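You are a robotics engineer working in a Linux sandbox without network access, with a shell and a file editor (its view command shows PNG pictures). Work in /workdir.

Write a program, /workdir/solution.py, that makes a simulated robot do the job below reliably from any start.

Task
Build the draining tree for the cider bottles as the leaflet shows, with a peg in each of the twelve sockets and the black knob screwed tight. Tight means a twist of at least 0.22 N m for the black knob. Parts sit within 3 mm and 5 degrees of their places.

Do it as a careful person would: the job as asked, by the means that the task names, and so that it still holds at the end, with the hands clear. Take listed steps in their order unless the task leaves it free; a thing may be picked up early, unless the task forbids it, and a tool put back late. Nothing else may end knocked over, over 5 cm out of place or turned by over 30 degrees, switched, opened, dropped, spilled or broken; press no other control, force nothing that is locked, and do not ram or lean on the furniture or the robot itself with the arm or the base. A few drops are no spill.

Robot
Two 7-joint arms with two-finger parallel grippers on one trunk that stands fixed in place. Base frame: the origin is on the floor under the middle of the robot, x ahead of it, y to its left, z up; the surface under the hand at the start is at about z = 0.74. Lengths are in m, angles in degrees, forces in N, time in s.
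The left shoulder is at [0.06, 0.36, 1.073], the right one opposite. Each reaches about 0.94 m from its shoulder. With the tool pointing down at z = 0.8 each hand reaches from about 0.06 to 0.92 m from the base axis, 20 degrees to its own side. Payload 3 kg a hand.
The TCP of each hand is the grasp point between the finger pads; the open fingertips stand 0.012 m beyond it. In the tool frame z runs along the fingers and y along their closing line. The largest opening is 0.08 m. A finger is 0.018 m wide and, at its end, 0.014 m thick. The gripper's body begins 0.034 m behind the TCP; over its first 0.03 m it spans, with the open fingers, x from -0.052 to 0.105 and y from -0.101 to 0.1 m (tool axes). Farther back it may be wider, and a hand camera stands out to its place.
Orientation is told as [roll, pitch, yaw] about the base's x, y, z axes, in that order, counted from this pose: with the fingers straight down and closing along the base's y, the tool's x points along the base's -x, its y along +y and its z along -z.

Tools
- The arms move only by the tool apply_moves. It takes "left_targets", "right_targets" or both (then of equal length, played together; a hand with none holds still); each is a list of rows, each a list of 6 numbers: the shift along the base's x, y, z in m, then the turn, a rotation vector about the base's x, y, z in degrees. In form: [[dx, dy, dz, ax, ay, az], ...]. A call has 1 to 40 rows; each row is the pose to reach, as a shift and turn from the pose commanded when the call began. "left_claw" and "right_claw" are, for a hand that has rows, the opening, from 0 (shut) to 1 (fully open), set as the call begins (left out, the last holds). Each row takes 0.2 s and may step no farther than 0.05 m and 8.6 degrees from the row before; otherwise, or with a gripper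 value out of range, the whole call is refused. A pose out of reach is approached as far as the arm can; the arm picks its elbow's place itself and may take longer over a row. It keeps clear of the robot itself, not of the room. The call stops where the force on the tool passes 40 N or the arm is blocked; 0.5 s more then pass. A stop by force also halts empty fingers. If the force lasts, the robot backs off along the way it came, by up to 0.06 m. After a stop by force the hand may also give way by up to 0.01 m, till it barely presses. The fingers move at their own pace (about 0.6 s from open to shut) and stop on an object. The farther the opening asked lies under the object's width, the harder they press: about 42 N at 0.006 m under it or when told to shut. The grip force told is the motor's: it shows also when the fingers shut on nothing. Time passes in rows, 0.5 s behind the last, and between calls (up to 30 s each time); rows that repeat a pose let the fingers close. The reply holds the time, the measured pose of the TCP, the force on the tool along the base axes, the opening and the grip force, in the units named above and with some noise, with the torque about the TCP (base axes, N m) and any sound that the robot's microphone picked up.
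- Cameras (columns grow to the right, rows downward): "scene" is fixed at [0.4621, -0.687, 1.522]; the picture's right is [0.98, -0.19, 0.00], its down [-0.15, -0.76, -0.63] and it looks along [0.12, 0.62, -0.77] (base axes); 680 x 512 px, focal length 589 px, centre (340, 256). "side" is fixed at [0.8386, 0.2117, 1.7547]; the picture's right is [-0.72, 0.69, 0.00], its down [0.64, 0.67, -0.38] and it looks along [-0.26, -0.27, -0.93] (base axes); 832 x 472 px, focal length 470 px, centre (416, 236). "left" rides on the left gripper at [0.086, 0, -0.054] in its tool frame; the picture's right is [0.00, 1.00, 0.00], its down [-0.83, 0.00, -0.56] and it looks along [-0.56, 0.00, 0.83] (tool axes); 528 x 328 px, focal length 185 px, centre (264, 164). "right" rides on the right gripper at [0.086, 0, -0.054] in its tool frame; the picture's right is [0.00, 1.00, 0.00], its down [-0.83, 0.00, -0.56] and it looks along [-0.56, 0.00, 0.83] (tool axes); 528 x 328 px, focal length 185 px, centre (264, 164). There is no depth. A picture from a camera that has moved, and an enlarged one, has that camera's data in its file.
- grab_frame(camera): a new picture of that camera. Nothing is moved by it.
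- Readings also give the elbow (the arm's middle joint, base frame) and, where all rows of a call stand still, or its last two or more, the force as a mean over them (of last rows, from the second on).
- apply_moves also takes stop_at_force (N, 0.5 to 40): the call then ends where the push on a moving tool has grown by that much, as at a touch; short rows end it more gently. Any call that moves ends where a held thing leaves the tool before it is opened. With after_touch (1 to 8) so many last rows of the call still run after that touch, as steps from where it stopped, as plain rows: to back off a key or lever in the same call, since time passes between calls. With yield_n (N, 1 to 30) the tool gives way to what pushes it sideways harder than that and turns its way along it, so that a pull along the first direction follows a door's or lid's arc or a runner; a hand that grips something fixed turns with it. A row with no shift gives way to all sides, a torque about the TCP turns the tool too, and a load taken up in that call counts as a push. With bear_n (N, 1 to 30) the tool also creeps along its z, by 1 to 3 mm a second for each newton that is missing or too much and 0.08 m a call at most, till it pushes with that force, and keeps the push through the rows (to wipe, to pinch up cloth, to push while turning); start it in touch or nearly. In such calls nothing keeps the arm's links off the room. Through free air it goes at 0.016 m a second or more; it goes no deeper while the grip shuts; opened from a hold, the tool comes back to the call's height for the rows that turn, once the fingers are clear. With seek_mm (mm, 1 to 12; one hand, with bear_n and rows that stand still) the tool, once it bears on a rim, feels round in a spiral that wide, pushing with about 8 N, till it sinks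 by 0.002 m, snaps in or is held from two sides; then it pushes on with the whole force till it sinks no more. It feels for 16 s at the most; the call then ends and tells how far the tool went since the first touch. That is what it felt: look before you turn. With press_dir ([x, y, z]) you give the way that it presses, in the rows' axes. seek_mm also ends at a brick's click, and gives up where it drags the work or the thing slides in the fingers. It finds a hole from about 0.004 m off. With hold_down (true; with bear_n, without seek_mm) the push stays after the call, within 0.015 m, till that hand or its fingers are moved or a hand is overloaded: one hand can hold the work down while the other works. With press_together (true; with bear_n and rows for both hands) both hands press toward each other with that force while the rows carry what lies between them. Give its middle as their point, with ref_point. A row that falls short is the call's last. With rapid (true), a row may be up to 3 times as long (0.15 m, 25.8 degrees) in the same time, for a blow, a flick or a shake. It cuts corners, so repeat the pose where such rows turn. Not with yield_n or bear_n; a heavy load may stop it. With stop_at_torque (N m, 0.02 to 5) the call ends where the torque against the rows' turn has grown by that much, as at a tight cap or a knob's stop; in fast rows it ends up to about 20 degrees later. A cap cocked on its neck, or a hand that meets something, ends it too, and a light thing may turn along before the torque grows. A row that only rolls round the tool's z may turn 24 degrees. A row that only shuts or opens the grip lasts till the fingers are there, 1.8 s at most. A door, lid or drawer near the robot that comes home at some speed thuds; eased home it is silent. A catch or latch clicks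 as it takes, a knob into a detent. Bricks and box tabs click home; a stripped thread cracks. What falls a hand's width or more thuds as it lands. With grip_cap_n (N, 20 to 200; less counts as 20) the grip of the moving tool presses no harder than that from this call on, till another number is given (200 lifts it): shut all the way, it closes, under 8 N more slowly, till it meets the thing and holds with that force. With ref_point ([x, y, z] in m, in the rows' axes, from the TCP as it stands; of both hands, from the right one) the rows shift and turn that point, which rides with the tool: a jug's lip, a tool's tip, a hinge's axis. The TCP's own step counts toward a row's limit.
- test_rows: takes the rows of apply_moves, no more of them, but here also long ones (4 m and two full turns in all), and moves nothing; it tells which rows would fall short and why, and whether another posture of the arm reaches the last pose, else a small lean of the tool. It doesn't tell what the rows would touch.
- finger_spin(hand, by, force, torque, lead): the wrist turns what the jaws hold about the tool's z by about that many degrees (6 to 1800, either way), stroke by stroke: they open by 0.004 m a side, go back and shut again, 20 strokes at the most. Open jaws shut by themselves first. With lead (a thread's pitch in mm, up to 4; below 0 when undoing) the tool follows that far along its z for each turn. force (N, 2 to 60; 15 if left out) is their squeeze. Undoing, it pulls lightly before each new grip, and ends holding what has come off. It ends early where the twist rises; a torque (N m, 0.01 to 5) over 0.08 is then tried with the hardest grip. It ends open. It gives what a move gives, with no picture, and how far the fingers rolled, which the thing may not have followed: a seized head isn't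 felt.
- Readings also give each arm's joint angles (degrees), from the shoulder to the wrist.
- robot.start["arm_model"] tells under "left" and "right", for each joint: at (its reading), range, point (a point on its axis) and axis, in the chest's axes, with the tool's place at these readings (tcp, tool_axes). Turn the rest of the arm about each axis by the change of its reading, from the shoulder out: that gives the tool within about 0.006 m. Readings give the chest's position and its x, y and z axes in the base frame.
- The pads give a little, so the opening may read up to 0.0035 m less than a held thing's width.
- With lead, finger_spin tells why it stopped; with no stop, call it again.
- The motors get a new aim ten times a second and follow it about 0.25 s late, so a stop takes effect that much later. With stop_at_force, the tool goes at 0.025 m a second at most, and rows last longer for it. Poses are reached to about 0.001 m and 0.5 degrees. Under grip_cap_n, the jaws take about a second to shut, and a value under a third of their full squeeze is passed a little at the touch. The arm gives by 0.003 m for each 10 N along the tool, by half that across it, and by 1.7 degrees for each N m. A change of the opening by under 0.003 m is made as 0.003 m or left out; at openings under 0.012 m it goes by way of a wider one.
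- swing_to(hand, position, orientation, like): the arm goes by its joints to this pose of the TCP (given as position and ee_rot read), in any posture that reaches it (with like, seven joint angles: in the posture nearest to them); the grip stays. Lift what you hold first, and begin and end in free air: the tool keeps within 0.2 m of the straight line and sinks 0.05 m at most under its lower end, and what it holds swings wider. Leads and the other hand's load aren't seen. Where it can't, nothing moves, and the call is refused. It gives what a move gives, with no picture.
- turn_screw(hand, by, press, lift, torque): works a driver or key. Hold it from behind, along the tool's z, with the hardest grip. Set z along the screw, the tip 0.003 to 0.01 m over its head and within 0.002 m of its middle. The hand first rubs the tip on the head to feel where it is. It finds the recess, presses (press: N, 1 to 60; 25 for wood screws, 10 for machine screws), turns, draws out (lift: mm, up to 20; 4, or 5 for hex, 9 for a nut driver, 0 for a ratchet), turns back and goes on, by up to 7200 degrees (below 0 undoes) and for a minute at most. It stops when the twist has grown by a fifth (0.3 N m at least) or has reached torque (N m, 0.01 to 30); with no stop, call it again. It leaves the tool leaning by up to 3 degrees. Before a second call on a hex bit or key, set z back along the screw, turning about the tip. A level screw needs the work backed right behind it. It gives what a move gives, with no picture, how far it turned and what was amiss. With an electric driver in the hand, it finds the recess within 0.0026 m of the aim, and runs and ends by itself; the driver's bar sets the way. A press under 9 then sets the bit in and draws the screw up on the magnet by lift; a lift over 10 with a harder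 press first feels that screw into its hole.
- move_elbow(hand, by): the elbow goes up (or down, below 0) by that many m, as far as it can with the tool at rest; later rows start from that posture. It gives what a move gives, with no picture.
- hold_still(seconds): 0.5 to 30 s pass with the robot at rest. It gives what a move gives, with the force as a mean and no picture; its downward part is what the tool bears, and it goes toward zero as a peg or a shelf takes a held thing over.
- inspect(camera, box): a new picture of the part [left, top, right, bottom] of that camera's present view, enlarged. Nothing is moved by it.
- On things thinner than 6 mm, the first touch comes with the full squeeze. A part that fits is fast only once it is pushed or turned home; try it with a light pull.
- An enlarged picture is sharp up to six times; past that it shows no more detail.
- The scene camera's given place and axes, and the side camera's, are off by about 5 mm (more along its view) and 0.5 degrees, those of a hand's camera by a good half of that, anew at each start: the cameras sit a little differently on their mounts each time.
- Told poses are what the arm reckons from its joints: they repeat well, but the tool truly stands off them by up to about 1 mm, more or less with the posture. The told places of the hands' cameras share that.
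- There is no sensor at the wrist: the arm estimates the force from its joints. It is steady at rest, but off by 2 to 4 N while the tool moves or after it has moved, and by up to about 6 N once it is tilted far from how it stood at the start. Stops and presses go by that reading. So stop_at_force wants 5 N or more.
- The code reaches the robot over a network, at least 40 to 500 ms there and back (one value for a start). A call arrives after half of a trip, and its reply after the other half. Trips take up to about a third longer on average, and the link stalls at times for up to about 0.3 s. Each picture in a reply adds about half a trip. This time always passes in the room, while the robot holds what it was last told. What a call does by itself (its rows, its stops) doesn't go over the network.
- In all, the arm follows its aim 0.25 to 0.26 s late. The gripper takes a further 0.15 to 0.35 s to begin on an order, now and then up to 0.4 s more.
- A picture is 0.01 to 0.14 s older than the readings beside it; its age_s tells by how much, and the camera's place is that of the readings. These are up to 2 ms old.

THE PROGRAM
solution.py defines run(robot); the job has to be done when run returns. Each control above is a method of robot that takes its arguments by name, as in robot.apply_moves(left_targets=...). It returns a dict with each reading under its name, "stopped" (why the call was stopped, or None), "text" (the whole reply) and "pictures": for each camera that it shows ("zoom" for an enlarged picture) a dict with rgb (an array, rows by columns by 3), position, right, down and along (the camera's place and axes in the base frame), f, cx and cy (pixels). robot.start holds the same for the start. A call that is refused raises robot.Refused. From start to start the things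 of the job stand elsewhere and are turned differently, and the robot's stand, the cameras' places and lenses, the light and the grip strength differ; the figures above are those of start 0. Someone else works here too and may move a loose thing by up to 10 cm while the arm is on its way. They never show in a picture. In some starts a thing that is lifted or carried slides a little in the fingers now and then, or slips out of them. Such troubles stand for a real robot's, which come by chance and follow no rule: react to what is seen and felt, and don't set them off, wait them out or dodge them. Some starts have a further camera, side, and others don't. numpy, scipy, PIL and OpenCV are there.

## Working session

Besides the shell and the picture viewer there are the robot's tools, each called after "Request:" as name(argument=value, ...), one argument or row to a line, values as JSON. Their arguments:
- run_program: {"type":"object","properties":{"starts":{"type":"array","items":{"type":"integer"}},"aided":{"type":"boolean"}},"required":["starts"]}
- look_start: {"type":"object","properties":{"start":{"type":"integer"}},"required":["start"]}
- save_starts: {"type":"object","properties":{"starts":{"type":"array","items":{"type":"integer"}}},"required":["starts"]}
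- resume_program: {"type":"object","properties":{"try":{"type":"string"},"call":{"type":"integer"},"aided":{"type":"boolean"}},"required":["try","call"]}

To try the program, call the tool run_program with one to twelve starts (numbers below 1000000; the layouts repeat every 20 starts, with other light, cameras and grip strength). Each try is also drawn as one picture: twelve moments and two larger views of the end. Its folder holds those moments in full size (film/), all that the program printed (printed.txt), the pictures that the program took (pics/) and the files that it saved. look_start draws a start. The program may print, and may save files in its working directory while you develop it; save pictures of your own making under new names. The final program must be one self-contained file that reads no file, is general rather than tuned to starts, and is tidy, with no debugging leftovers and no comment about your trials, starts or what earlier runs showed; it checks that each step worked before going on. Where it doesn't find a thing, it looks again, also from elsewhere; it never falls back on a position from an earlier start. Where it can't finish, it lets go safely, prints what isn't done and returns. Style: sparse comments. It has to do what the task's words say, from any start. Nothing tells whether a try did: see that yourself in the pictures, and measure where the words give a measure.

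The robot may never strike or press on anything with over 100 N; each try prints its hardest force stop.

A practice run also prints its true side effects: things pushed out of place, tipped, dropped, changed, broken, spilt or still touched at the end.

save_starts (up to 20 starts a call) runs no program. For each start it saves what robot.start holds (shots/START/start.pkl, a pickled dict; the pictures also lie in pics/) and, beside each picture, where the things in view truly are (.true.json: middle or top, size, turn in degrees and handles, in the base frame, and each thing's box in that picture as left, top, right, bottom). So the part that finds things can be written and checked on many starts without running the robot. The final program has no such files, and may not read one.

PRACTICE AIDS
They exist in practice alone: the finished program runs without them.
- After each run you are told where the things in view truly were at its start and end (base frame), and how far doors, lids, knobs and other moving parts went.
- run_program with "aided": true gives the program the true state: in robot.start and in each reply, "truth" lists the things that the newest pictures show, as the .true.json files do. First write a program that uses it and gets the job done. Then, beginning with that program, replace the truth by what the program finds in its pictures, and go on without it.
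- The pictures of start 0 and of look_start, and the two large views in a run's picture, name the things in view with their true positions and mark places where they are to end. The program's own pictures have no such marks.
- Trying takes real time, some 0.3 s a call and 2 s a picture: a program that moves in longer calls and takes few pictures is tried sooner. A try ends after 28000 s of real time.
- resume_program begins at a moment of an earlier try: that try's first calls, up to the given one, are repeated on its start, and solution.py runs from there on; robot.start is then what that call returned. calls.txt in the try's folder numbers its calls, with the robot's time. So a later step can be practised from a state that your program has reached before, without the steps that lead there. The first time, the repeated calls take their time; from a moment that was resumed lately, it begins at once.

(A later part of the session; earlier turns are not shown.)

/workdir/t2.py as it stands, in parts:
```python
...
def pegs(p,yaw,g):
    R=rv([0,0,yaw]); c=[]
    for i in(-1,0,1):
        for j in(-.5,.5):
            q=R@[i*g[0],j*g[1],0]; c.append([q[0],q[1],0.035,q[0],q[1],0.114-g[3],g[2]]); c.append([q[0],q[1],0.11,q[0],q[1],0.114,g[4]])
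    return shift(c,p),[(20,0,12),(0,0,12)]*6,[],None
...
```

```bash
cd /workdir; ls; ls ex runs; cat ex/base.py; cat ex/fitter.py; cat ex/models.py; cat ex/e4.py
```

```text
ex
mont.py
pics
rect.py
runs
shots
solution.py
start0
t1.py
t2.py
v
ex:
base.py
e1.py
e2.py
e3.py
e4.py
fitter.py
models.py

runs:
002_start0
003_start0
004_start0
005_start0
006_start0
007_start20
007_start21
007_start22
007_start23
007_start24
007_start25
007_start26
007_start27
007_start28
007_start29
import numpy as np, pickle, cv2
from scipy.spatial.transform import Rotation as Rot
np.set_printoptions(precision=4,suppress=True,linewidth=160)
R0=np.diag([-1.,1.,-1.])
def rv(v): return Rot.from_rotvec(np.asarray(v,float),degrees=True).as_matrix()
def torv(R): return Rot.from_matrix(R).as_rotvec(degrees=True)
def from_rpy(e): return Rot.from_euler('xyz',e,degrees=True).as_matrix()@R0
def to_rpy(R): return Rot.from_matrix(R@R0).as_euler('xyz',degrees=True)
def tool(yaw=0,tilt=0):
    # yaw 0: camera toward -x; tilt>0 lowers the camera side
    return rv([0,0,yaw])@rv([0,-tilt,0])@R0
class Bot:
    def __init__(s,robot):
        s.r=robot; s.last=dict(robot.start); s.log=[]
    def upd(s,r):
        s.last.update({k:v for k,v in r.items() if k!='pictures'}); return r
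    def pose(s,h): return np.array(s.last[h+'_position']),from_rpy(s.last[h+'_ee_rot'])
    def brief(s,h,tag=''):
        L=s.last
        extra=[l for l in L['text'].split('\n') if not l.startswith(('left','right','chest','time_s'))]
        print(tag,'t',L['time_s'],h,L[h+'_position'],L[h+'_ee_rot'],'F',L[h+'_ft_force'],'T',L[h+'_wrist_torque'],'gap',L[h+'_finger_gap'],L[h+'_grasp_force'],'q',L[h+'_joint angles'],L['stopped'] or '',extra or '')
    def rows(s,h,p,R,step=0.035,turn=7.5,hold=0):
        p0,Ra=s.pose(h)
        d=np.asarray(p)-p0; w=torv(R@Ra.T) if R is not None else np.zeros(3)
        n=int(max(1,np.ceil(np.linalg.norm(d)/step),np.ceil(np.linalg.norm(w)/turn)))
        n=min(n,40-hold)
        rows=[[float(x) for x in np.r_[d,w]*k/n] for k in range(1,n+1)]
        return rows+[rows[-1]]*hold
    def move(s,h,p,R=None,claw=None,step=0.035,turn=7.5,hold=0,**kw):
        a={h+'_targets':s.rows(h,p,R,step,turn,hold)}
        if claw is not None: a[h+'_claw']=float(np.clip(claw/0.08,0,1))
        return s.upd(s.r.apply_moves(**a,**kw))
    def claw(s,h,w,n=1,**kw):
        return s.upd(s.r.apply_moves(**{h+'_targets':[[0]*6]*n,h+'_claw':float(np.clip(w/0.08,0,1))},**kw))
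    def cam(s,h):
        if h in('left','right'):
            p,R=s.pose(h)
            c,sn=np.cos(np.radians(34.1)),np.sin(np.radians(34.1))
            return p+R@[0.086,0,-0.054],np.array([R@[0,1,0],R@[-c,0,-sn],R@[-sn,0,c]]),185.1,264,164
        P=s.r.start['pictures'][h]
        return P['position'],np.array([P['right'],P['down'],P['along']]),P['f'],P['cx'],P['cy']
    def keep(s,pic,h,tag):
        s.log.append(dict(pic=pic,cam=h,tag=tag,state={k:v for k,v in s.last.items() if k not in('pictures','text','arm_model')}))
        return pic
    def frame(s,h,tag=''):
        r=s.r.grab_frame(camera=h); 
        if 'truth' in r: s.last['truth']=r['truth']
        return s.keep(r['pictures'][h],h,tag)
    def zoom(s,h,pt,rad,tag=''):
        c,M,f,cx,cy=s.cam(h); q=M@(np.asarray(pt)-c)
        u,v=cx+f*q[0]/q[2],cy+f*q[1]/q[2]; r=f*rad*np.linalg.norm(q)/q[2]**2
        b=[max(0,u-r),max(0,v-r),min(2*cx,u+r),min(2*cy,v+r)]
        r=s.r.inspect(camera=h,box=[int(round(x)) for x in b])
        if 'truth' in r: s.last['truth']=r['truth']
        return s.keep(r['pictures']['zoom'],h,tag)
    def save(s): pickle.dump(s.log,open('log.pkl','wb'))
from scipy.ndimage import gaussian_filter1d
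def unit(v):
    v=np.asarray(v,float); return v/np.maximum(np.linalg.norm(v,axis=-1,keepdims=True),1e-12)
class View:
    def __init__(s,rgb,C,M,f,cx,cy):
        s.rgb,s.C,s.M,s.f,s.c=rgb,np.asarray(C,float),np.asarray(M,float),f,np.array([cx,cy])
    def at(s,C,M): return View(s.rgb,C,M,s.f,*s.c)
    def project(s,P):
        q=(np.asarray(P)-s.C)@s.M.T
        return s.c+s.f*q[...,:2]/np.maximum(q[...,2:],1e-4)
    def ray(s,uv):
        q=(np.asarray(uv,float)-s.c)/s.f
        return unit(q@s.M[:2]+s.M[2])
    def sample(s,uv):
        uv=np.asarray(uv,np.float32)-0.5
        return cv2.remap(s.rgb,uv[...,0],uv[...,1],cv2.INTER_LINEAR,borderMode=cv2.BORDER_REPLICATE)
    def inside(s,uv,m=0):
        return (uv[...,0]>m)&(uv[...,1]>m)&(uv[...,0]<s.rgb.shape[1]-m)&(uv[...,1]<s.rgb.shape[0]-m)
def hits(C,D,cyl):
    # entry distance of each ray into the nearest cylinder
    A,B,r=cyl[:,:3],cyl[:,3:6],cyl[:,6]
    L=np.linalg.norm(B-A,axis=1); d=(B-A)/L[:,None]
    w=C-A; h=(w*d).sum(1); dd=D@d.T
    a=np.maximum(1-dd**2,1e-12); b=D@w.T-dd*h; c=(w*w).sum(1)-h*h-r*r
    disc=b*b-a*c; sq=np.sqrt(np.maximum(disc,0))
    dd=np.where(np.abs(dd)<1e-9,1e-9,dd)
    t0,t1=-h/dd,(L-h)/dd
    lo=np.maximum((-b-sq)/a,np.minimum(t0,t1)); hi=np.minimum((-b+sq)/a,np.maximum(t0,t1))
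    return np.where((disc>0)&(lo<hi)&(hi>0),lo,np.inf).min(1)
def outline(cyl,C,counts):
    # per cylinder: side lines and both end circles; returns points, tangents, inner reference, owner, part
    X,T,I,K,W=[],[],[],[],[]
    for k,(c,(ns,na,nb)) in enumerate(zip(cyl,counts)):
        A,B,r=c[:3],c[3:6],c[6]; d=unit(B-A); w=C-A; w=w-(w@d)*d; D=np.linalg.norm(w)
        e1=w/D; e2=np.cross(d,e1)
        if ns:
            cs=min(r/D,1); sn=np.sqrt(1-cs*cs); m=A+((np.arange(ns)+0.5)/ns)[:,None]*(B-A)
            for g in(1,-1):
                X.append(m+r*(cs*e1+g*sn*e2)); T.append(np.tile(d,(ns,1))); I.append(m); K+=[k]*ns; W+=[0]*ns
        for n,E,part in((na,A,1),(nb,B,2)):
            if n:
                a=(np.arange(n)+0.5)[:,None]*2*np.pi/n
                X.append(E+r*(np.cos(a)*e1+np.sin(a)*e2)); T.append(np.cos(a)*e2-np.sin(a)*e1); I.append(np.tile(E,(n,1))); K+=[k]*n; W+=[part]*n
    return np.vstack(X),np.vstack(T),np.vstack(I),np.array(K),np.array(W)
def edges(view,U,N,reach,colour=None,pol=None):
    st=0.5 if reach<6 else 1.0
    pad=int(4/st); n=int(reach/st)+pad
    t=np.arange(-n,n+1)*st
    P=view.sample(U[:,None]+t[None,:,None]*N[:,None]).astype(np.float32)
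    Tn=np.stack([-N[:,1],N[:,0]],1)
    for g in(-1,1): P+=view.sample(U[:,None]+g*Tn[:,None]+t[None,:,None]*N[:,None])
    P/=3
    G=gaussian_filter1d(P,0.9/st,axis=1,order=1)/st
    mag=np.linalg.norm(G,axis=2)
    k=int(2.5/st); ins,out=np.roll(P,k,1),np.roll(P,-k,1)
    sc=mag.copy()
    if colour is not None:
        ev=np.clip(colour(ins)-colour(out),0,1)
        if pol is not None: ev=np.where(pol[:,None]!=0,(G.sum(2)*pol[:,None]>0)*colour(out),ev)
        sc=np.sqrt(mag)*ev
    peak=(mag>=np.roll(mag,1,1))&(mag>np.roll(mag,-1,1))&(mag>2)
    sc=sc*peak*(1-0.5*(t/t[-1])**2); sc[:,:pad]=0; sc[:,-pad:]=0
    j=sc.argmax(1).clip(1,len(t)-2); i=np.arange(len(U))
    a,b,c=mag[i,j-1],mag[i,j],mag[i,j+1]
    off=t[j]+st*0.5*(a-c)/np.minimum(a-2*b+c,-1e-6)
    return off,sc[i,j]>0.6
def fit(scene,x0,sig,reaches=(20,12,6,3,3),draw=None):
    # scene(x) -> list of (view, cylinders, counts, holes, colour)
    x=np.array(x0,float); x0=x.copy(); sig=np.asarray(sig,float)
    for reach in reaches:
        obs=[]
        for v,cyl,counts,holes,colour in scene(x):
            X,T,I,K,W=outline(cyl,v.C,counts)
            U=v.project(X); t=unit(v.project(X+1e-4*T)-U); N=np.stack([t[:,1],-t[:,0]],1)
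            N*=np.sign((N*(U-v.project(I))).sum(1))[:,None]
            hole=np.isin(K,holes); solid=np.delete(cyl,holes,0)
            first=hits(v.C,v.ray(U+1.0*N),solid)
            ok=np.where(hole,first>np.linalg.norm(X-v.C,axis=1)-0.002,np.isinf(first)&np.isinf(hits(v.C,v.ray(U+3.0*N),solid)))&v.inside(U,4)
            idx=np.flatnonzero(ok)
            off,good=edges(v,U[idx],N[idx],reach,colour,hole[idx]*1)
            obs.append((idx[good],N[idx[good]],U[idx[good]]+off[good,None]*N[idx[good]],len(idx)))
        def res(x):
            return np.concatenate([((v.project(outline(cyl,v.C,counts)[0][i])-E)*N).sum(1) for (v,cyl,counts,_,_),(i,N,E,_) in zip(scene(x),obs)])
        r=res(x); J=np.stack([(res(x+1e-3*s*e)-r)/1e-3 for s,e in zip(sig,np.eye(len(x)))],1)
        z0=(x-x0)/sig; dz=np.zeros(len(x))
        for it in range(8):
            e=r+J@dz; s=max(0.4,1.48*np.median(np.abs(e))); w=1/(1+(e/(1.5*s))**2)**2/(s*s*8)
            H=J.T@(w[:,None]*J)+np.eye(len(x))
            dz=-np.linalg.solve(H,J.T@(w*r)+z0)
        x=x+dz*sig
    e=r+J@dz
    if draw is not None:
        k=0
        for (v,*_),(i,N,E,n) in zip(scene(x),obs):
            im=cv2.resize(v.rgb[:,:,::-1].astype(np.uint8),None,fx=2,fy=2,interpolation=cv2.INTER_CUBIC)
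            for p,nn,ee in zip(E,N,e[k:k+len(E)]):
                cv2.line(im,tuple(np.int32(2*p)),tuple(np.int32(2*(p+5*ee*nn))),(0,255,255),1)
                cv2.circle(im,tuple(np.int32(2*p)),1,(0,255,0),-1)
            k+=len(E); draw.append(im)
    return x,dict(med=np.median(np.abs(e)),inl=(np.abs(e)<1).sum()/sum(o[3] for o in obs),n=len(e),sd=np.sqrt(np.diag(np.linalg.inv(H)))*sig)
def red(P):
    r,g,b=P[...,0],P[...,1],P[...,2]
    return np.clip(((r-g)/(r+g+10)-0.15)/0.2,0,1)
PITCH=34.2
def mount(x):
    c,s=np.cos(np.radians(PITCH)),np.sin(np.radians(PITCH))
    return np.array([0.086,0,-0.054])+x[:3],np.array([[0,1,0],[-c,0,-s],[-s,0,c]])@rv(x[3:6]).T
def logview(l,x,told=False):
    P=l['pic'];h=l['cam']; m,Mm=mount(x)
    if told:
        m0,M0=mount(np.zeros(6)); M=np.array([P['right'],P['down'],P['along']]); R=M.T@M0; R=Rot.from_matrix(R).as_matrix(); p=P['position']-R@m0
    else: p=np.array(l['state'][h+'_position']);R=from_rpy(l['state'][h+'_ee_rot'])
    return View(P['rgb'],p+R@m,Mm@R.T,P['f'],P['cx'],P['cy'])
def shift(cyl,p,R=np.eye(3)):
    cyl=np.array(cyl,float); cyl[:,:3]=cyl[:,:3]@R.T+p; cyl[:,3:6]=cyl[:,3:6]@R.T+p; return cyl
def sock(k):
    a=np.radians(60*k); e=np.array([np.cos(a),np.sin(a),0])
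    return 0.0363*e+[0,0,0.0342],e*np.sin(np.radians(35))+[0,0,np.cos(np.radians(35))]
def hub(p,R):
    cyl=[[0,0,0,0,0,0.066,0.0129],[0,0,0,0,0,0.005,0.025],[0,0,0.065,0,0,0.066,0.0075]]; cnt=[(16,0,40),(2,40,40),(0,0,30)]
    for k in range(6):
        m,d=sock(k); cyl.append([*(m-0.034*d),*m,0.0083]); cnt.append((14,0,30))
    return shift(cyl,p,R),cnt,[2],red
MR=np.array([1.15e-3,-0.97e-3,-5.5e-3,-0.16,-0.21,-0.11])
def fithub(b,p,yaw,sig,tag='hub'):
    b.zoom('right',np.array(p)+[0,0,0.03],0.055,tag); v=logview(b.log[-1],MR)
    x,q=fit(lambda x:[(v,*hub(x[:3],rv([x[4],x[5],0])@rv([0,0,x[3]])))],[*p,yaw,0,0],sig,(25,20,12,8,5,3))
    print(tag,x[:3]*1000,x[3:],round(q['med'],2),round(q['inl'],2)); return x
def along(R,axis_pt): pass
def run(robot):
    b=Bot(robot)
    try:
        for tgt in ('up','go'):
            A={}
            for h,y in (('left',0.30),('right',-0.22)):
                p,R=b.pose(h)
                d,w=(np.array([0,0,1.13-p[2]]),np.zeros(3)) if tgt=='up' else (np.array([0.63,y,1.15])-p,torv(tool(0,-28)@R.T))
                n=4 if tgt=='up' else 10
                A[h+'_targets']=[[float(x) for x in np.r_[d,w]*k/n] for k in range(1,n+1)]
            b.upd(robot.apply_moves(**A))
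        for h in('left','right'):
            b.frame(h,'survey')
        for h in('left','right'):
            b.keep(robot.inspect(camera=h,box=[120,190,408,300])['pictures']['zoom'],h,'fingers')
        b.upd(robot.apply_moves(left_targets=[[0]*6],right_targets=[[0]*6],left_claw=0.25,right_claw=0.25))
        for h in('left','right'):
            b.keep(robot.inspect(camera=h,box=[194,195,334,282])['pictures']['zoom'],h,'fingers')
        b.frame('scene','survey')
    finally:
        b.save()
```

View /workdir/start0/pics/000_scene.png

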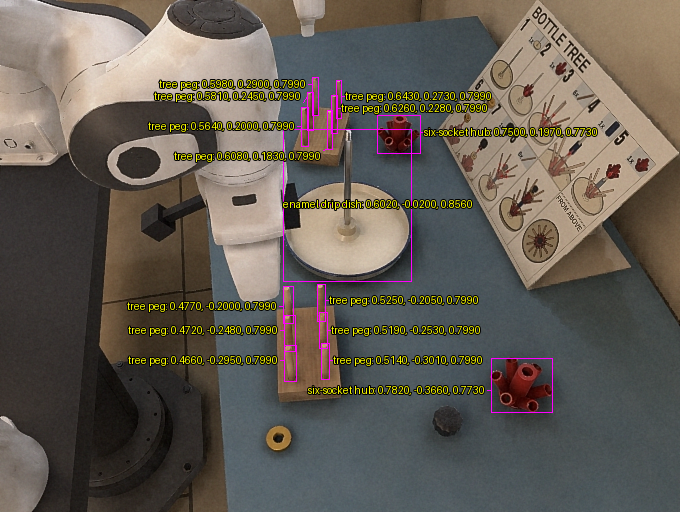

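```bash
cd /workdir; cat mont.py rect.py; cat > t3.py <<'E'
import pickle,numpy as np,cv2
ims=[]
for s in range(20,30):
    L=pickle.load(open(f'runs/007_start{s}/log.pkl','rb'))
    row=[l['pic']['rgb'] for l in L if l['tag']=='survey' and l['cam']!='scene']
    ims.append(np.hstack(row))
cv2.imwrite('v/sv1.png',np.vstack(ims[:4])[:,:,::-1])
cv2.imwrite('v/sv2.png',np.vstack(ims[4:8])[:,:,::-1])
print([ (l['tag'],l['cam'],l['pic']['rgb'].shape) for l in L])
print(L[0]['state'].keys())
E
python3 t3.py; python3 -c "
import pickle
s=pickle.load(open('/workdir/shots/0/start.pkl','rb'))
print(s.keys()); print(s['arm_model']); print(s['text'])"
```

```text
import sys, cv2, numpy as np
def mont(files,out,cols=2,scale=1.0,label=True):
    ims=[cv2.imread(f) if isinstance(f,str) else f for f in files]
    if scale!=1: ims=[cv2.resize(i,None,fx=scale,fy=scale,interpolation=cv2.INTER_AREA if scale<1 else cv2.INTER_CUBIC) for i in ims]
    H=max(i.shape[0] for i in ims); W=max(i.shape[1] for i in ims)
    rows=(len(ims)+cols-1)//cols
    o=np.zeros((rows*H,cols*W,3),np.uint8)
    for k,i in enumerate(ims):
        y,x=(k//cols)*H,(k%cols)*W
        o[y:y+i.shape[0],x:x+i.shape[1]]=i
        if label and isinstance(files[k],str): cv2.putText(o,files[k].split('/')[-1][:-4],(x+4,y+16),0,0.5,(0,255,255),1)
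    cv2.imwrite(out,o)
if __name__=='__main__':
    mont(sys.argv[4:],sys.argv[1],int(sys.argv[2]),float(sys.argv[3]))
import numpy as np, cv2, pickle, sys
sys.path.insert(0,'ex')
from base import *
def proj(pic,P):
    q=(np.asarray(P)-pic['position'])@np.array([pic['right'],pic['down'],pic['along']]).T
    return np.stack([pic['cx']+pic['f']*q[...,0]/q[...,2],pic['cy']+pic['f']*q[...,1]/q[...,2]],-1)
def rect(pic,o,a,b,ra,rb,res,grid=0.01):
    A=np.arange(ra[0],ra[1],res); B=np.arange(rb[0],rb[1],res)
    P=np.asarray(o)+A[None,:,None]*np.asarray(a)+B[:,None,None]*np.asarray(b)
    uv=proj(pic,P).astype(np.float32)-0.5
    im=cv2.remap(np.ascontiguousarray(pic['rgb'][:,:,::-1]),uv[...,0],uv[...,1],cv2.INTER_CUBIC)
    ov=im.copy()
    for g in np.arange(np.ceil(ra[0]/grid),ra[1]/grid):
        x=int((g*grid-ra[0])/res); cv2.line(ov,(x,0),(x,9999),(0,255,0),1); cv2.putText(im,str(int(round(g*grid*1000))),(x+1,10),0,0.35,(255,0,255),1); cv2.putText(ov,str(int(round(g*grid*1000))),(x+1,10),0,0.35,(255,0,255),1)
    for g in np.arange(np.ceil(rb[0]/grid),rb[1]/grid):
        y=int((g*grid-rb[0])/res); cv2.line(ov,(0,y),(9999,y),(0,255,0),1); cv2.putText(im,str(int(round(g*grid*1000))),(1,y-1),0,0.35,(255,0,255),1); cv2.putText(ov,str(int(round(g*grid*1000))),(1,y-1),0,0.35,(255,0,255),1)
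    return cv2.addWeighted(im,0.7,ov,0.3,0)
[('survey', 'left', (328, 528, 3)), ('survey', 'right', (328, 528, 3)), ('fingers', 'left', (328, 528, 3)), ('fingers', 'right', (328, 528, 3)), ('fingers', 'left', (328, 528, 3)), ('fingers', 'right', (328, 528, 3)), ('survey', 'scene', (512, 680, 3))]
dict_keys(['stopped', 'time_s', 'left_position', 'left_ee_rot', 'left_ft_force', 'left_wrist_torque', 'left_finger_gap', 'left_grasp_force', 'left_joint angles', 'left_elbow', 'right_position', 'right_ee_rot', 'right_ft_force', 'right_wrist_torque', 'right_finger_gap', 'right_grasp_force', 'right_joint angles', 'right_elbow', 'chest position', 'chest axes', 'truth', "left joints allow a turn about the tool's z of", "right joints allow a turn about the tool's z of"])
dict_keys(['stopped', 'text', 'time_s', 'left_position', 'left_ee_rot', 'left_ft_force', 'left_wrist_torque', 'left_finger_gap', 'left_grasp_force', 'left_joint angles', 'left_elbow', 'right_position', 'right_ee_rot', 'right_ft_force', 'right_wrist_torque', 'right_finger_gap', 'right_grasp_force', 'right_joint angles', 'right_elbow', 'chest position', 'chest axes', 'pictures', 'arm_model'])
{'left': {'at': [20.9, 0.23, 4.44, 115.62, -0.05, 64.1, 25.37], 'range': [[-164.0, 164.0], [-99.0, 99.0], [-164.0, 164.0], [6.0, 174.0], [-164.0, 164.0], [-33.0, 179.0], [-209.0, 119.0]], 'point': [[0.06, 0.36, 0.0], [0.06, 0.36, 0.0], [0.0612, 0.3595, 0.316], [0.1357, 0.3242, 0.3157], [0.4806, 0.1609, 0.2225], [0.4806, 0.1609, 0.2225], [0.5602, 0.1233, 0.1156]], 'axis': [[0.0, 0.0, -1.0], [0.3567, 0.9342, 0.0], [-0.0037, 0.0014, -1.0], [0.4279, 0.9038, -0.0003], [-0.8134, 0.3852, 0.4359], [0.4282, 0.9037, 0.0004], [-0.0011, 0.0001, 1.0]], 'slides': [False, False, False, False, False, False, False], 'tcp': [0.5603, 0.1233, 0.0156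], 'tool_axes': [[-1.0, -0.0003, -0.0011], [-0.0003, 1.0, -0.0001], [0.0011, -0.0001, -1.0]]}, 'right': {'at': [9.5, -21.82, 5.38, 150.48, 2.55, 51.32, 12.94], 'range': [[-164.0, 164.0], [-99.0, 99.0], [-164.0, 164.0], [6.0, 174.0], [-164.0, 164.0], [-33.0, 179.0], [-209.0, 119.0]], 'point': [[0.06, -0.36, 0.0], [0.06, -0.36, 0.0], [-0.0558, -0.3794, 0.2934], [0.0181, -0.3592, 0.3239], [0.3596, -0.2772, 0.148], [0.3596, -0.2772, 0.148], [0.4453, -0.2576, 0.0409]], 'axis': [[0.0, 0.0, 1.0], [-0.165, 0.9863, 0.0], [-0.3665, -0.0613, 0.9284], [-0.2502, 0.9676, -0.0349], [0.7605, 0.1741, -0.6255], [-0.2232, 0.9748, -0.0001], [-0.0006, -0.0003, -1.0]], 'slides': [False, False, False, False, False, False, False], 'tcp': [0.4452, -0.2576, -0.0591], 'tool_axes': [[-1.0, 0.0006, 0.0006], [0.0006, 1.0, -0.0003], [-0.0006, -0.0003, -1.0]]}}
time_s: 0.0
left_position: [0.5602, 0.123, 1.0886]
left_ee_rot: [0.0, -0.1, 0.0]
left_ft_force: [0.0, 0.0, 0.0]
left_wrist_torque: [0.0, 0.0, 0.0]
left_finger_gap: 0.08
left_grasp_force: 0.1
left_joint angles: [20.9, 0.2, 4.4, 115.6, 0.0, 64.1, 25.4]
left_elbow: [0.1361, 0.3241, 1.3889]
right_position: [0.4452, -0.2576, 1.0138]
right_ee_rot: [0.0, 0.0, -0.1]
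right_ft_force: [0.0, 0.0, 0.0]
right_wrist_torque: [0.0, 0.0, 0.0]
right_finger_gap: 0.08
right_grasp_force: 0.0
right_joint angles: [9.5, -21.8, 5.4, 150.5, 2.6, 51.3, 12.9]
right_elbow: [0.0181, -0.3589, 1.397]
chest position: [-0.0002, 0.0, 1.0731]
chest axes: [[1.0, -0.0004, 0.0], [0.0004, 1.0, 0.0], [0.0, 0.0, 1.0]]
```

View /workdir/v/sv1.png

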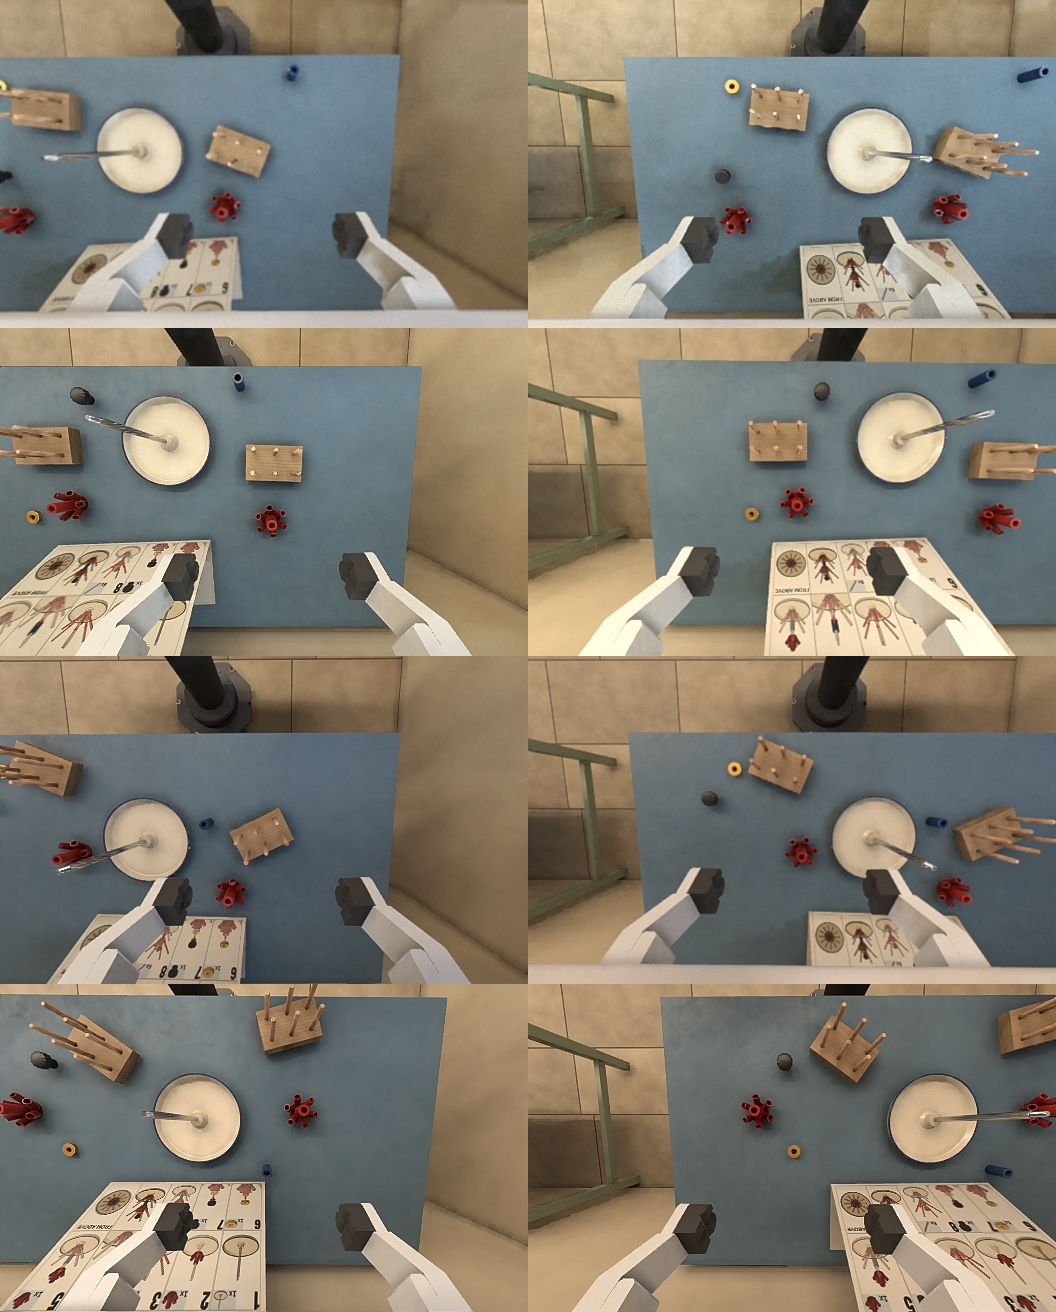

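```bash
cd /workdir; mkdir -p src; cat > src/a_math.py <<'E'
"""Builds the bottle draining tree: hub, six pegs, spacer, hub, washer, knob, six pegs."""
import cv2
import numpy as np
from scipy.ndimage import gaussian_filter1d
from scipy.optimize import least_squares
from scipy.spatial.transform import Rotation

HANDS = ("left", "right")
UP = np.array([0.0, 0.0, 1.0])
DOWNWARD = np.diag([-1.0, 1.0, -1.0])


# ---------------------------------------------------------------- geometry

def unit(v):
    v = np.asarray(v, float)
    return v / np.maximum(np.linalg.norm(v, axis=-1, keepdims=True), 1e-12)


def norm(v):
    return np.linalg.norm(v, axis=-1)


def rot(vector):
    return Rotation.from_rotvec(np.array(vector, float), degrees=True).as_matrix()


def rotvec(R):
    return Rotation.from_matrix(R).as_rotvec(degrees=True)


def pose(p=(0, 0, 0), R=np.eye(3)):
    T = np.eye(4)
    T[:3, :3], T[:3, 3] = R, p
    return T


def inv(T):
    return pose(-T[:3, :3].T @ T[:3, 3], T[:3, :3].T)


def apply(T, points):
    return np.asarray(points, float) @ T[:3, :3].T + T[:3, 3]


def spin(angle):
    return pose(R=rot([0, 0, angle]))


def rise(height):
    return pose([0, 0, height])


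def tool(heading, tilt):
    """Fingers lean by tilt toward heading; a positive tilt lowers the camera's side."""
    return rot([0, 0, heading]) @ rot([0, -tilt, 0]) @ DOWNWARD


def yaw_of(T):
    return np.degrees(np.arctan2(T[1, 0], T[0, 0]))


def lean_of(T):
    return np.degrees(np.arccos(np.clip(T[2, 2], -1, 1)))


def wrap(angle, period):
    return (angle + period / 2) % period - period / 2
E
cat > src/k_kin.py <<'E'


# ---------------------------------------------------------------- arm model

class Chain:
    """Kinematics of one arm, for many postures at once (degrees)."""

    def __init__(self, start, name):
        model = start["arm_model"][name]
        chest = pose(start["chest position"], np.array(start["chest axes"]).T)
        self.at = np.array(model["at"])
        self.low, self.high = np.array(model["range"]).T
        self.points = apply(chest, model["point"])
        self.axes = unit(np.array(model["axis"]) @ chest[:3, :3].T)
        self.cross = np.array([np.cross(np.eye(3), a) for a in self.axes])
        self.tcp = read_pose(start, name)

    def forward(self, q):
        angle = np.radians(q - self.at)[..., None, None]
        R, t = np.tile(np.eye(3), (len(q), 1, 1)), np.zeros((len(q), 3))
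        points, axes = [], []
        for j, K in enumerate(self.cross):
            points.append(R @ self.points[j] + t)
            axes.append(R @ self.axes[j])
            R = R @ (np.eye(3) + np.sin(angle[:, j]) * K + (1 - np.cos(angle[:, j])) * (K @ K))
            t = points[-1] - R @ self.points[j]
        T = np.tile(np.eye(4), (len(q), 1, 1))
        T[:, :3, :3], T[:, :3, 3] = R, t
        return T @ self.tcp, np.stack(points, 1), np.stack(axes, 1)

    def solve(self, targets, q, rounds=30, ease=0.0):
        """Postures for the targets from the seeds q, and which of them get there."""
        q = np.array(q, float)
        weight = np.array([1, 1, 1, 0.25, 0.25, 0.25])
        for k in range(rounds + 1):
            T, points, axes = self.forward(q)
            turn = Rotation.from_matrix(targets[:, :3, :3] @ T[:, :3, :3].swapaxes(1, 2)).as_rotvec()
            error = np.hstack([targets[:, :3, 3] - T[:, :3, 3], turn]) * weight
            if k == rounds:
                return q, norm(error) < 0.001
            J = np.concatenate([np.cross(axes, T[:, None, :3, 3] - points), axes], 2) * weight
            back = J @ np.linalg.inv(J.swapaxes(1, 2) @ J + 2e-4 * np.eye(6))
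            step = np.degrees(back @ error[..., None])[..., 0]
            if ease and k < rounds - 4:
                pull = ease * self.relief(q)
                step += pull - (back @ (pull[:, None] @ J).swapaxes(1, 2))[..., 0]
            step /= np.maximum(1, np.abs(step).max(1, keepdims=True) / 25)
            q = np.clip(q + step, self.low + 1, self.high - 1)

    def margin(self, q):
        return np.minimum(q - self.low, self.high - q).min(-1)

    def relief(self, q):
        away = np.maximum(0, 30 - (q - self.low)) - np.maximum(0, 30 - (self.high - q))
        return away - q * [0, 0, 0.4, 0, 0.1, 0, 0]


def read_pose(reading, name):
    R = Rotation.from_euler("xyz", reading[name + "_ee_rot"], degrees=True).as_matrix()
    return pose(reading[name + "_position"], R @ DOWNWARD)
E
cat src/a_math.py src/k_kin.py > lib.py
cat > t4.py <<'E'
from lib import *
import pickle,time
np.set_printoptions(precision=1,suppress=True,linewidth=160)
S=pickle.load(open('shots/0/start.pkl','rb'))
for run in ('004','005'):
    L=pickle.load(open(f'runs/{run}_start0/log.pkl','rb'))
    C=Chain(S,'right'); prev=np.array(S['right_joint angles']); pT=read_pose(S,'right')
    for l in L:
        q=np.array(l['state']['right_joint angles']); T=read_pose(l['state'],'right')
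        if np.abs(q-prev).max()<1: continue
        F=C.forward(q[None])[0][0]
        g=prev[None]
        for k in range(1,11):
            Tk=pose(pT[:3,3]+(T[:3,3]-pT[:3,3])*k/10,rot(rotvec(T[:3,:3]@pT[:3,:3].T)*k/10)@pT[:3,:3])
            g,ok=C.solve(Tk[None],g,6)
        print(l['tag'],(F[:3,3]-T[:3,3])*1000,q,g[0],ok)
        prev=q;pT=T
t=time.time(); C.solve(np.tile(T,(500,1,1)),np.tile(C.at,(500,1)),30,0.3); print(time.time()-t)
E
python3 t4.py; python3 -c "
import json;print(json.dumps(json.load(open('/workdir/shots/0/pics/000_side.true.json')))[:1500])"
```

```text
hand side [ 0.  -0.3  0. ] [ 10.8 -15.1   8.5 130.6   2.4  64.4  18. ] [ 10.9 -15.1   8.5 130.6   2.4  64.4  18. ] [ True]
hand front [-0.1 -0.2 -0.1] [  0.5 -15.6  18.2 130.4   5.2  64.7 106. ] [  0.7 -15.5  18.  130.4   5.1  64.7 106.1] [ True]
fingers side [-0.4 -0.1 -0.1] [ 10.7 -15.1   8.7 130.7   2.6  64.3  17.5] [ 10.8 -15.    8.6 130.6   2.6  64.3  17.4] [ True]
hub [ 0.4 -0.4  0.2] [-1.  48.   0.7 75.9 -0.5 56.5 -0.6] [-0.8 48.   0.5 76.  -0.3 56.5 -0.7] [ True]
hub [-0.4  0.   0.8] [-0.6 71.5  0.4 32.5 -0.5 88.7 -0.2] [-0.6 72.9  0.4 30.1 -0.5 89.8 -0.2] [ True]
hub [-0.  -0.9  0.1] [-15.3  41.3  15.9  89.8  -2.3  45.3 -62.4] [-15.1  41.3  15.8  89.8  -2.1  45.3 -62.6] [ True]
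hub [ 0.1 -0.6  0.8] [ 11.4  45.5 -17.4  82.7  15.3  54.   80.2] [ 11.6  45.7 -17.6  82.5  15.5  54.2  80.1] [ True]
hub [-0.5 -1.  -0. ] [ 46.7  85.1 -85.4  79.5  84.4  86.3 118.6] [ 35.4  57.2 -50.7  81.9  46.9  63.  118. ] [False]
hub [-0.2 -0.9  0.1] [ 67.6  74.5 -77.3 113.3 105.6  52.1 -54.8] [ 70.   87.8 -84.3 114.2 113.3  63.1 -51.1] [ True]
rod [ 0.2 -0.5  0.3] [ 93.1  69.3 -93.4  96.6  69.   90.7  -4.3] [ 93.3  65.  -90.3  96.8  65.   87.3  -3.2] [ True]
rod [-0.  -0.2  0. ] [ 93.5  60.3 -87.   97.4  60.6  83.7 -91.6] [ 93.5  60.8 -87.4  97.3  61.1  84.1 -91.9] [ True]
rod [-0.2  0.1  0.4] [  90.8   45.3  -82.3  113.1   84.    78.7 -111.2] [  90.7   45.1  -82.1  113.1   83.8   78.4 -111.2] [ True]
rod [ 0.1 -0.3 -0.3] [ 62.4  69.7 -76.3  46.7  50.3 120.4 -32.5] [ 62.5  70.1 -77.3  46.6  51.2 120.7 -32.8] [ True]
survey [-0.2 -0.1 -0.3] [  7.8  13.    2.6  95.4   5.2 105.   10.2] [  7.8  13.1   2.6  95.2   5.2 105.1  10.2] [ True]
knob [-0.2 -0.1  0.1] [ -2.   34.9  -2.1 106.1   2.3  39.4  -5.6] [ -1.8  35.   -2.3 106.    2.5  39.6  -5.8] [ True]
knob [-0.1  0.6  0.5] [-33.9  34.3  28.1 117.6   9.1  24.7 -79.2] [-33.6  34.3  27.8 117.5   9.5  24.7 -79.4] [ True]
knob [0.3 0.  0.3] [ 79.1  78.4 -66.3 122.6  60.2  24.   43.7] [ 31.5  53.7 -16.8  90.8 129.8 -32.  -57.6] [False]
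knob [-0.3  0.4  0.2] [ 28.3  61.1 -47.4  75.6  37.9  81.3 -22.5] [ 28.5  61.5 -47.9  75.3  38.3  81.6 -22.6] [ True]
washer [-0.3  0.4 -0.5] [ 112.3   26.9 -111.4  159.9   42.6   38.5  -67. ] [ 119.9   21.3 -120.4  160.9   33.2   34.6  -60.6] [ True]
washer [-0.6 -0.1  0. ] [ 100.9  -11.9 -139.5  134.7   21.9   60.6 -142.8] [ 100.5  -12.  -139.1  134.7   21.8   60.5 -142.7] [ True]
washer [-0.5  0.2 -0.1] [103.4  19.2 -96.  149.7   3.8  44.1 -57.7] [103.6  18.  -96.5 149.6   2.   44.1 -56.4] [ True]
block [0.3 0.1 0.1] [112.5  24.4 -95.7 145.1  37.   43.6 -12.2] [112.6  24.2 -95.8 145.1  36.6  43.5 -12.1] [ True]
block [-0.   0.3  0.2] [ 138.9   12.3 -128.1  155.7   55.8   29.9  -98.1] [ 139.3   12.1 -128.6  155.7   55.6   29.8  -98. ] [ True]
block [ 0.4 -0.9 -0. ] [ 117.1   -9.3 -112.8  138.4   12.6   47.4   56. ] [ 115.2  -10.2 -110.9  138.4   11.4   47.4   56.8] [ True]
foot [-0.5  0.1  0. ] [ 151.3  -24.2 -115.2  113.9  -25.8   58.1    3.4] [ 147.5  -28.6 -110.   113.4  -31.2   60.1    6.7] [ True]
foot [-0.7 -0.6 -0.4] [102.8 -49.6 -92.6 125.5 -26.2  50.  -66.4] [103.1 -48.  -93.  125.5 -24.2  49.5 -67.8] [ True]
foot [-0.1  0.6 -0.2] [ 121.5   65.6 -136.3  173.7   78.9   88.  -120.5] [ 27.2 -72.3 -64.2 173.  -33.6  40.7 -50.3] [False]
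0.12761926651000977
{"time_s": 0.0, "things": [{"name": "enamel drip dish", "centre": [0.602, -0.02, 0.856], "size": [0.222, 0.222, 0.232], "yaw": -72.0, "tilt": 0, "foot_top_z": [0.74, 0.972], "box": [370, 222, 471, 318]}, {"name": "six-socket hub", "centre": [0.75, 0.197, 0.773], "size": [0.086, 0.077, 0.066], "yaw": 104.0, "tilt": 0, "foot_top_z": [0.74, 0.806], "box": [423, 368, 462, 413]}, {"name": "tree peg", "centre": [0.598, 0.29, 0.799], "size": [0.01, 0.01, 0.11], "yaw": -111.0, "tilt": 0, "foot_top_z": [0.744, 0.854], "box": [525, 362, 540, 373]}, {"name": "tree peg", "centre": [0.581, 0.245, 0.799], "size": [0.01, 0.01, 0.11], "yaw": -111.0, "tilt": 0, "foot_top_z": [0.744, 0.854], "box": [514, 339, 528, 351]}, {"name": "tree peg", "centre": [0.564, 0.2, 0.799], "size": [0.01, 0.01, 0.11], "yaw": -111.0, "tilt": 0, "foot_top_z": [0.744, 0.854], "box": [504, 316, 516, 329]}, {"name": "tree peg", "centre": [0.643, 0.273, 0.799], "size": [0.01, 0.01, 0.11], "yaw": -111.0, "tilt": 0, "foot_top_z": [0.744, 0.854], "box": [504, 373, 517, 382]}, {"name": "tree peg", "centre": [0.626, 0.228, 0.799], "size": [0.01, 0.01, 0.11], "yaw": -111.0, "tilt": 0, "foot_top_z": [0.744, 0.854], "box": [493, 348, 505, 360]}, {"name": "tree peg", "centre": [0.608, 0.183, 0.799], "size": [0.01, 0.01, 0.11], "yaw": -111.0, "tilt": 0, "foot_top_z": [0.744, 0.854], "box": [483, 325, 494, 338]}, {"name": "six-socket hub", "centre": [0.782, -0.366, 0.773], "size": [0.086, 0.077, 0.066], "yaw": 152.0, "tilt": 0, 
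```

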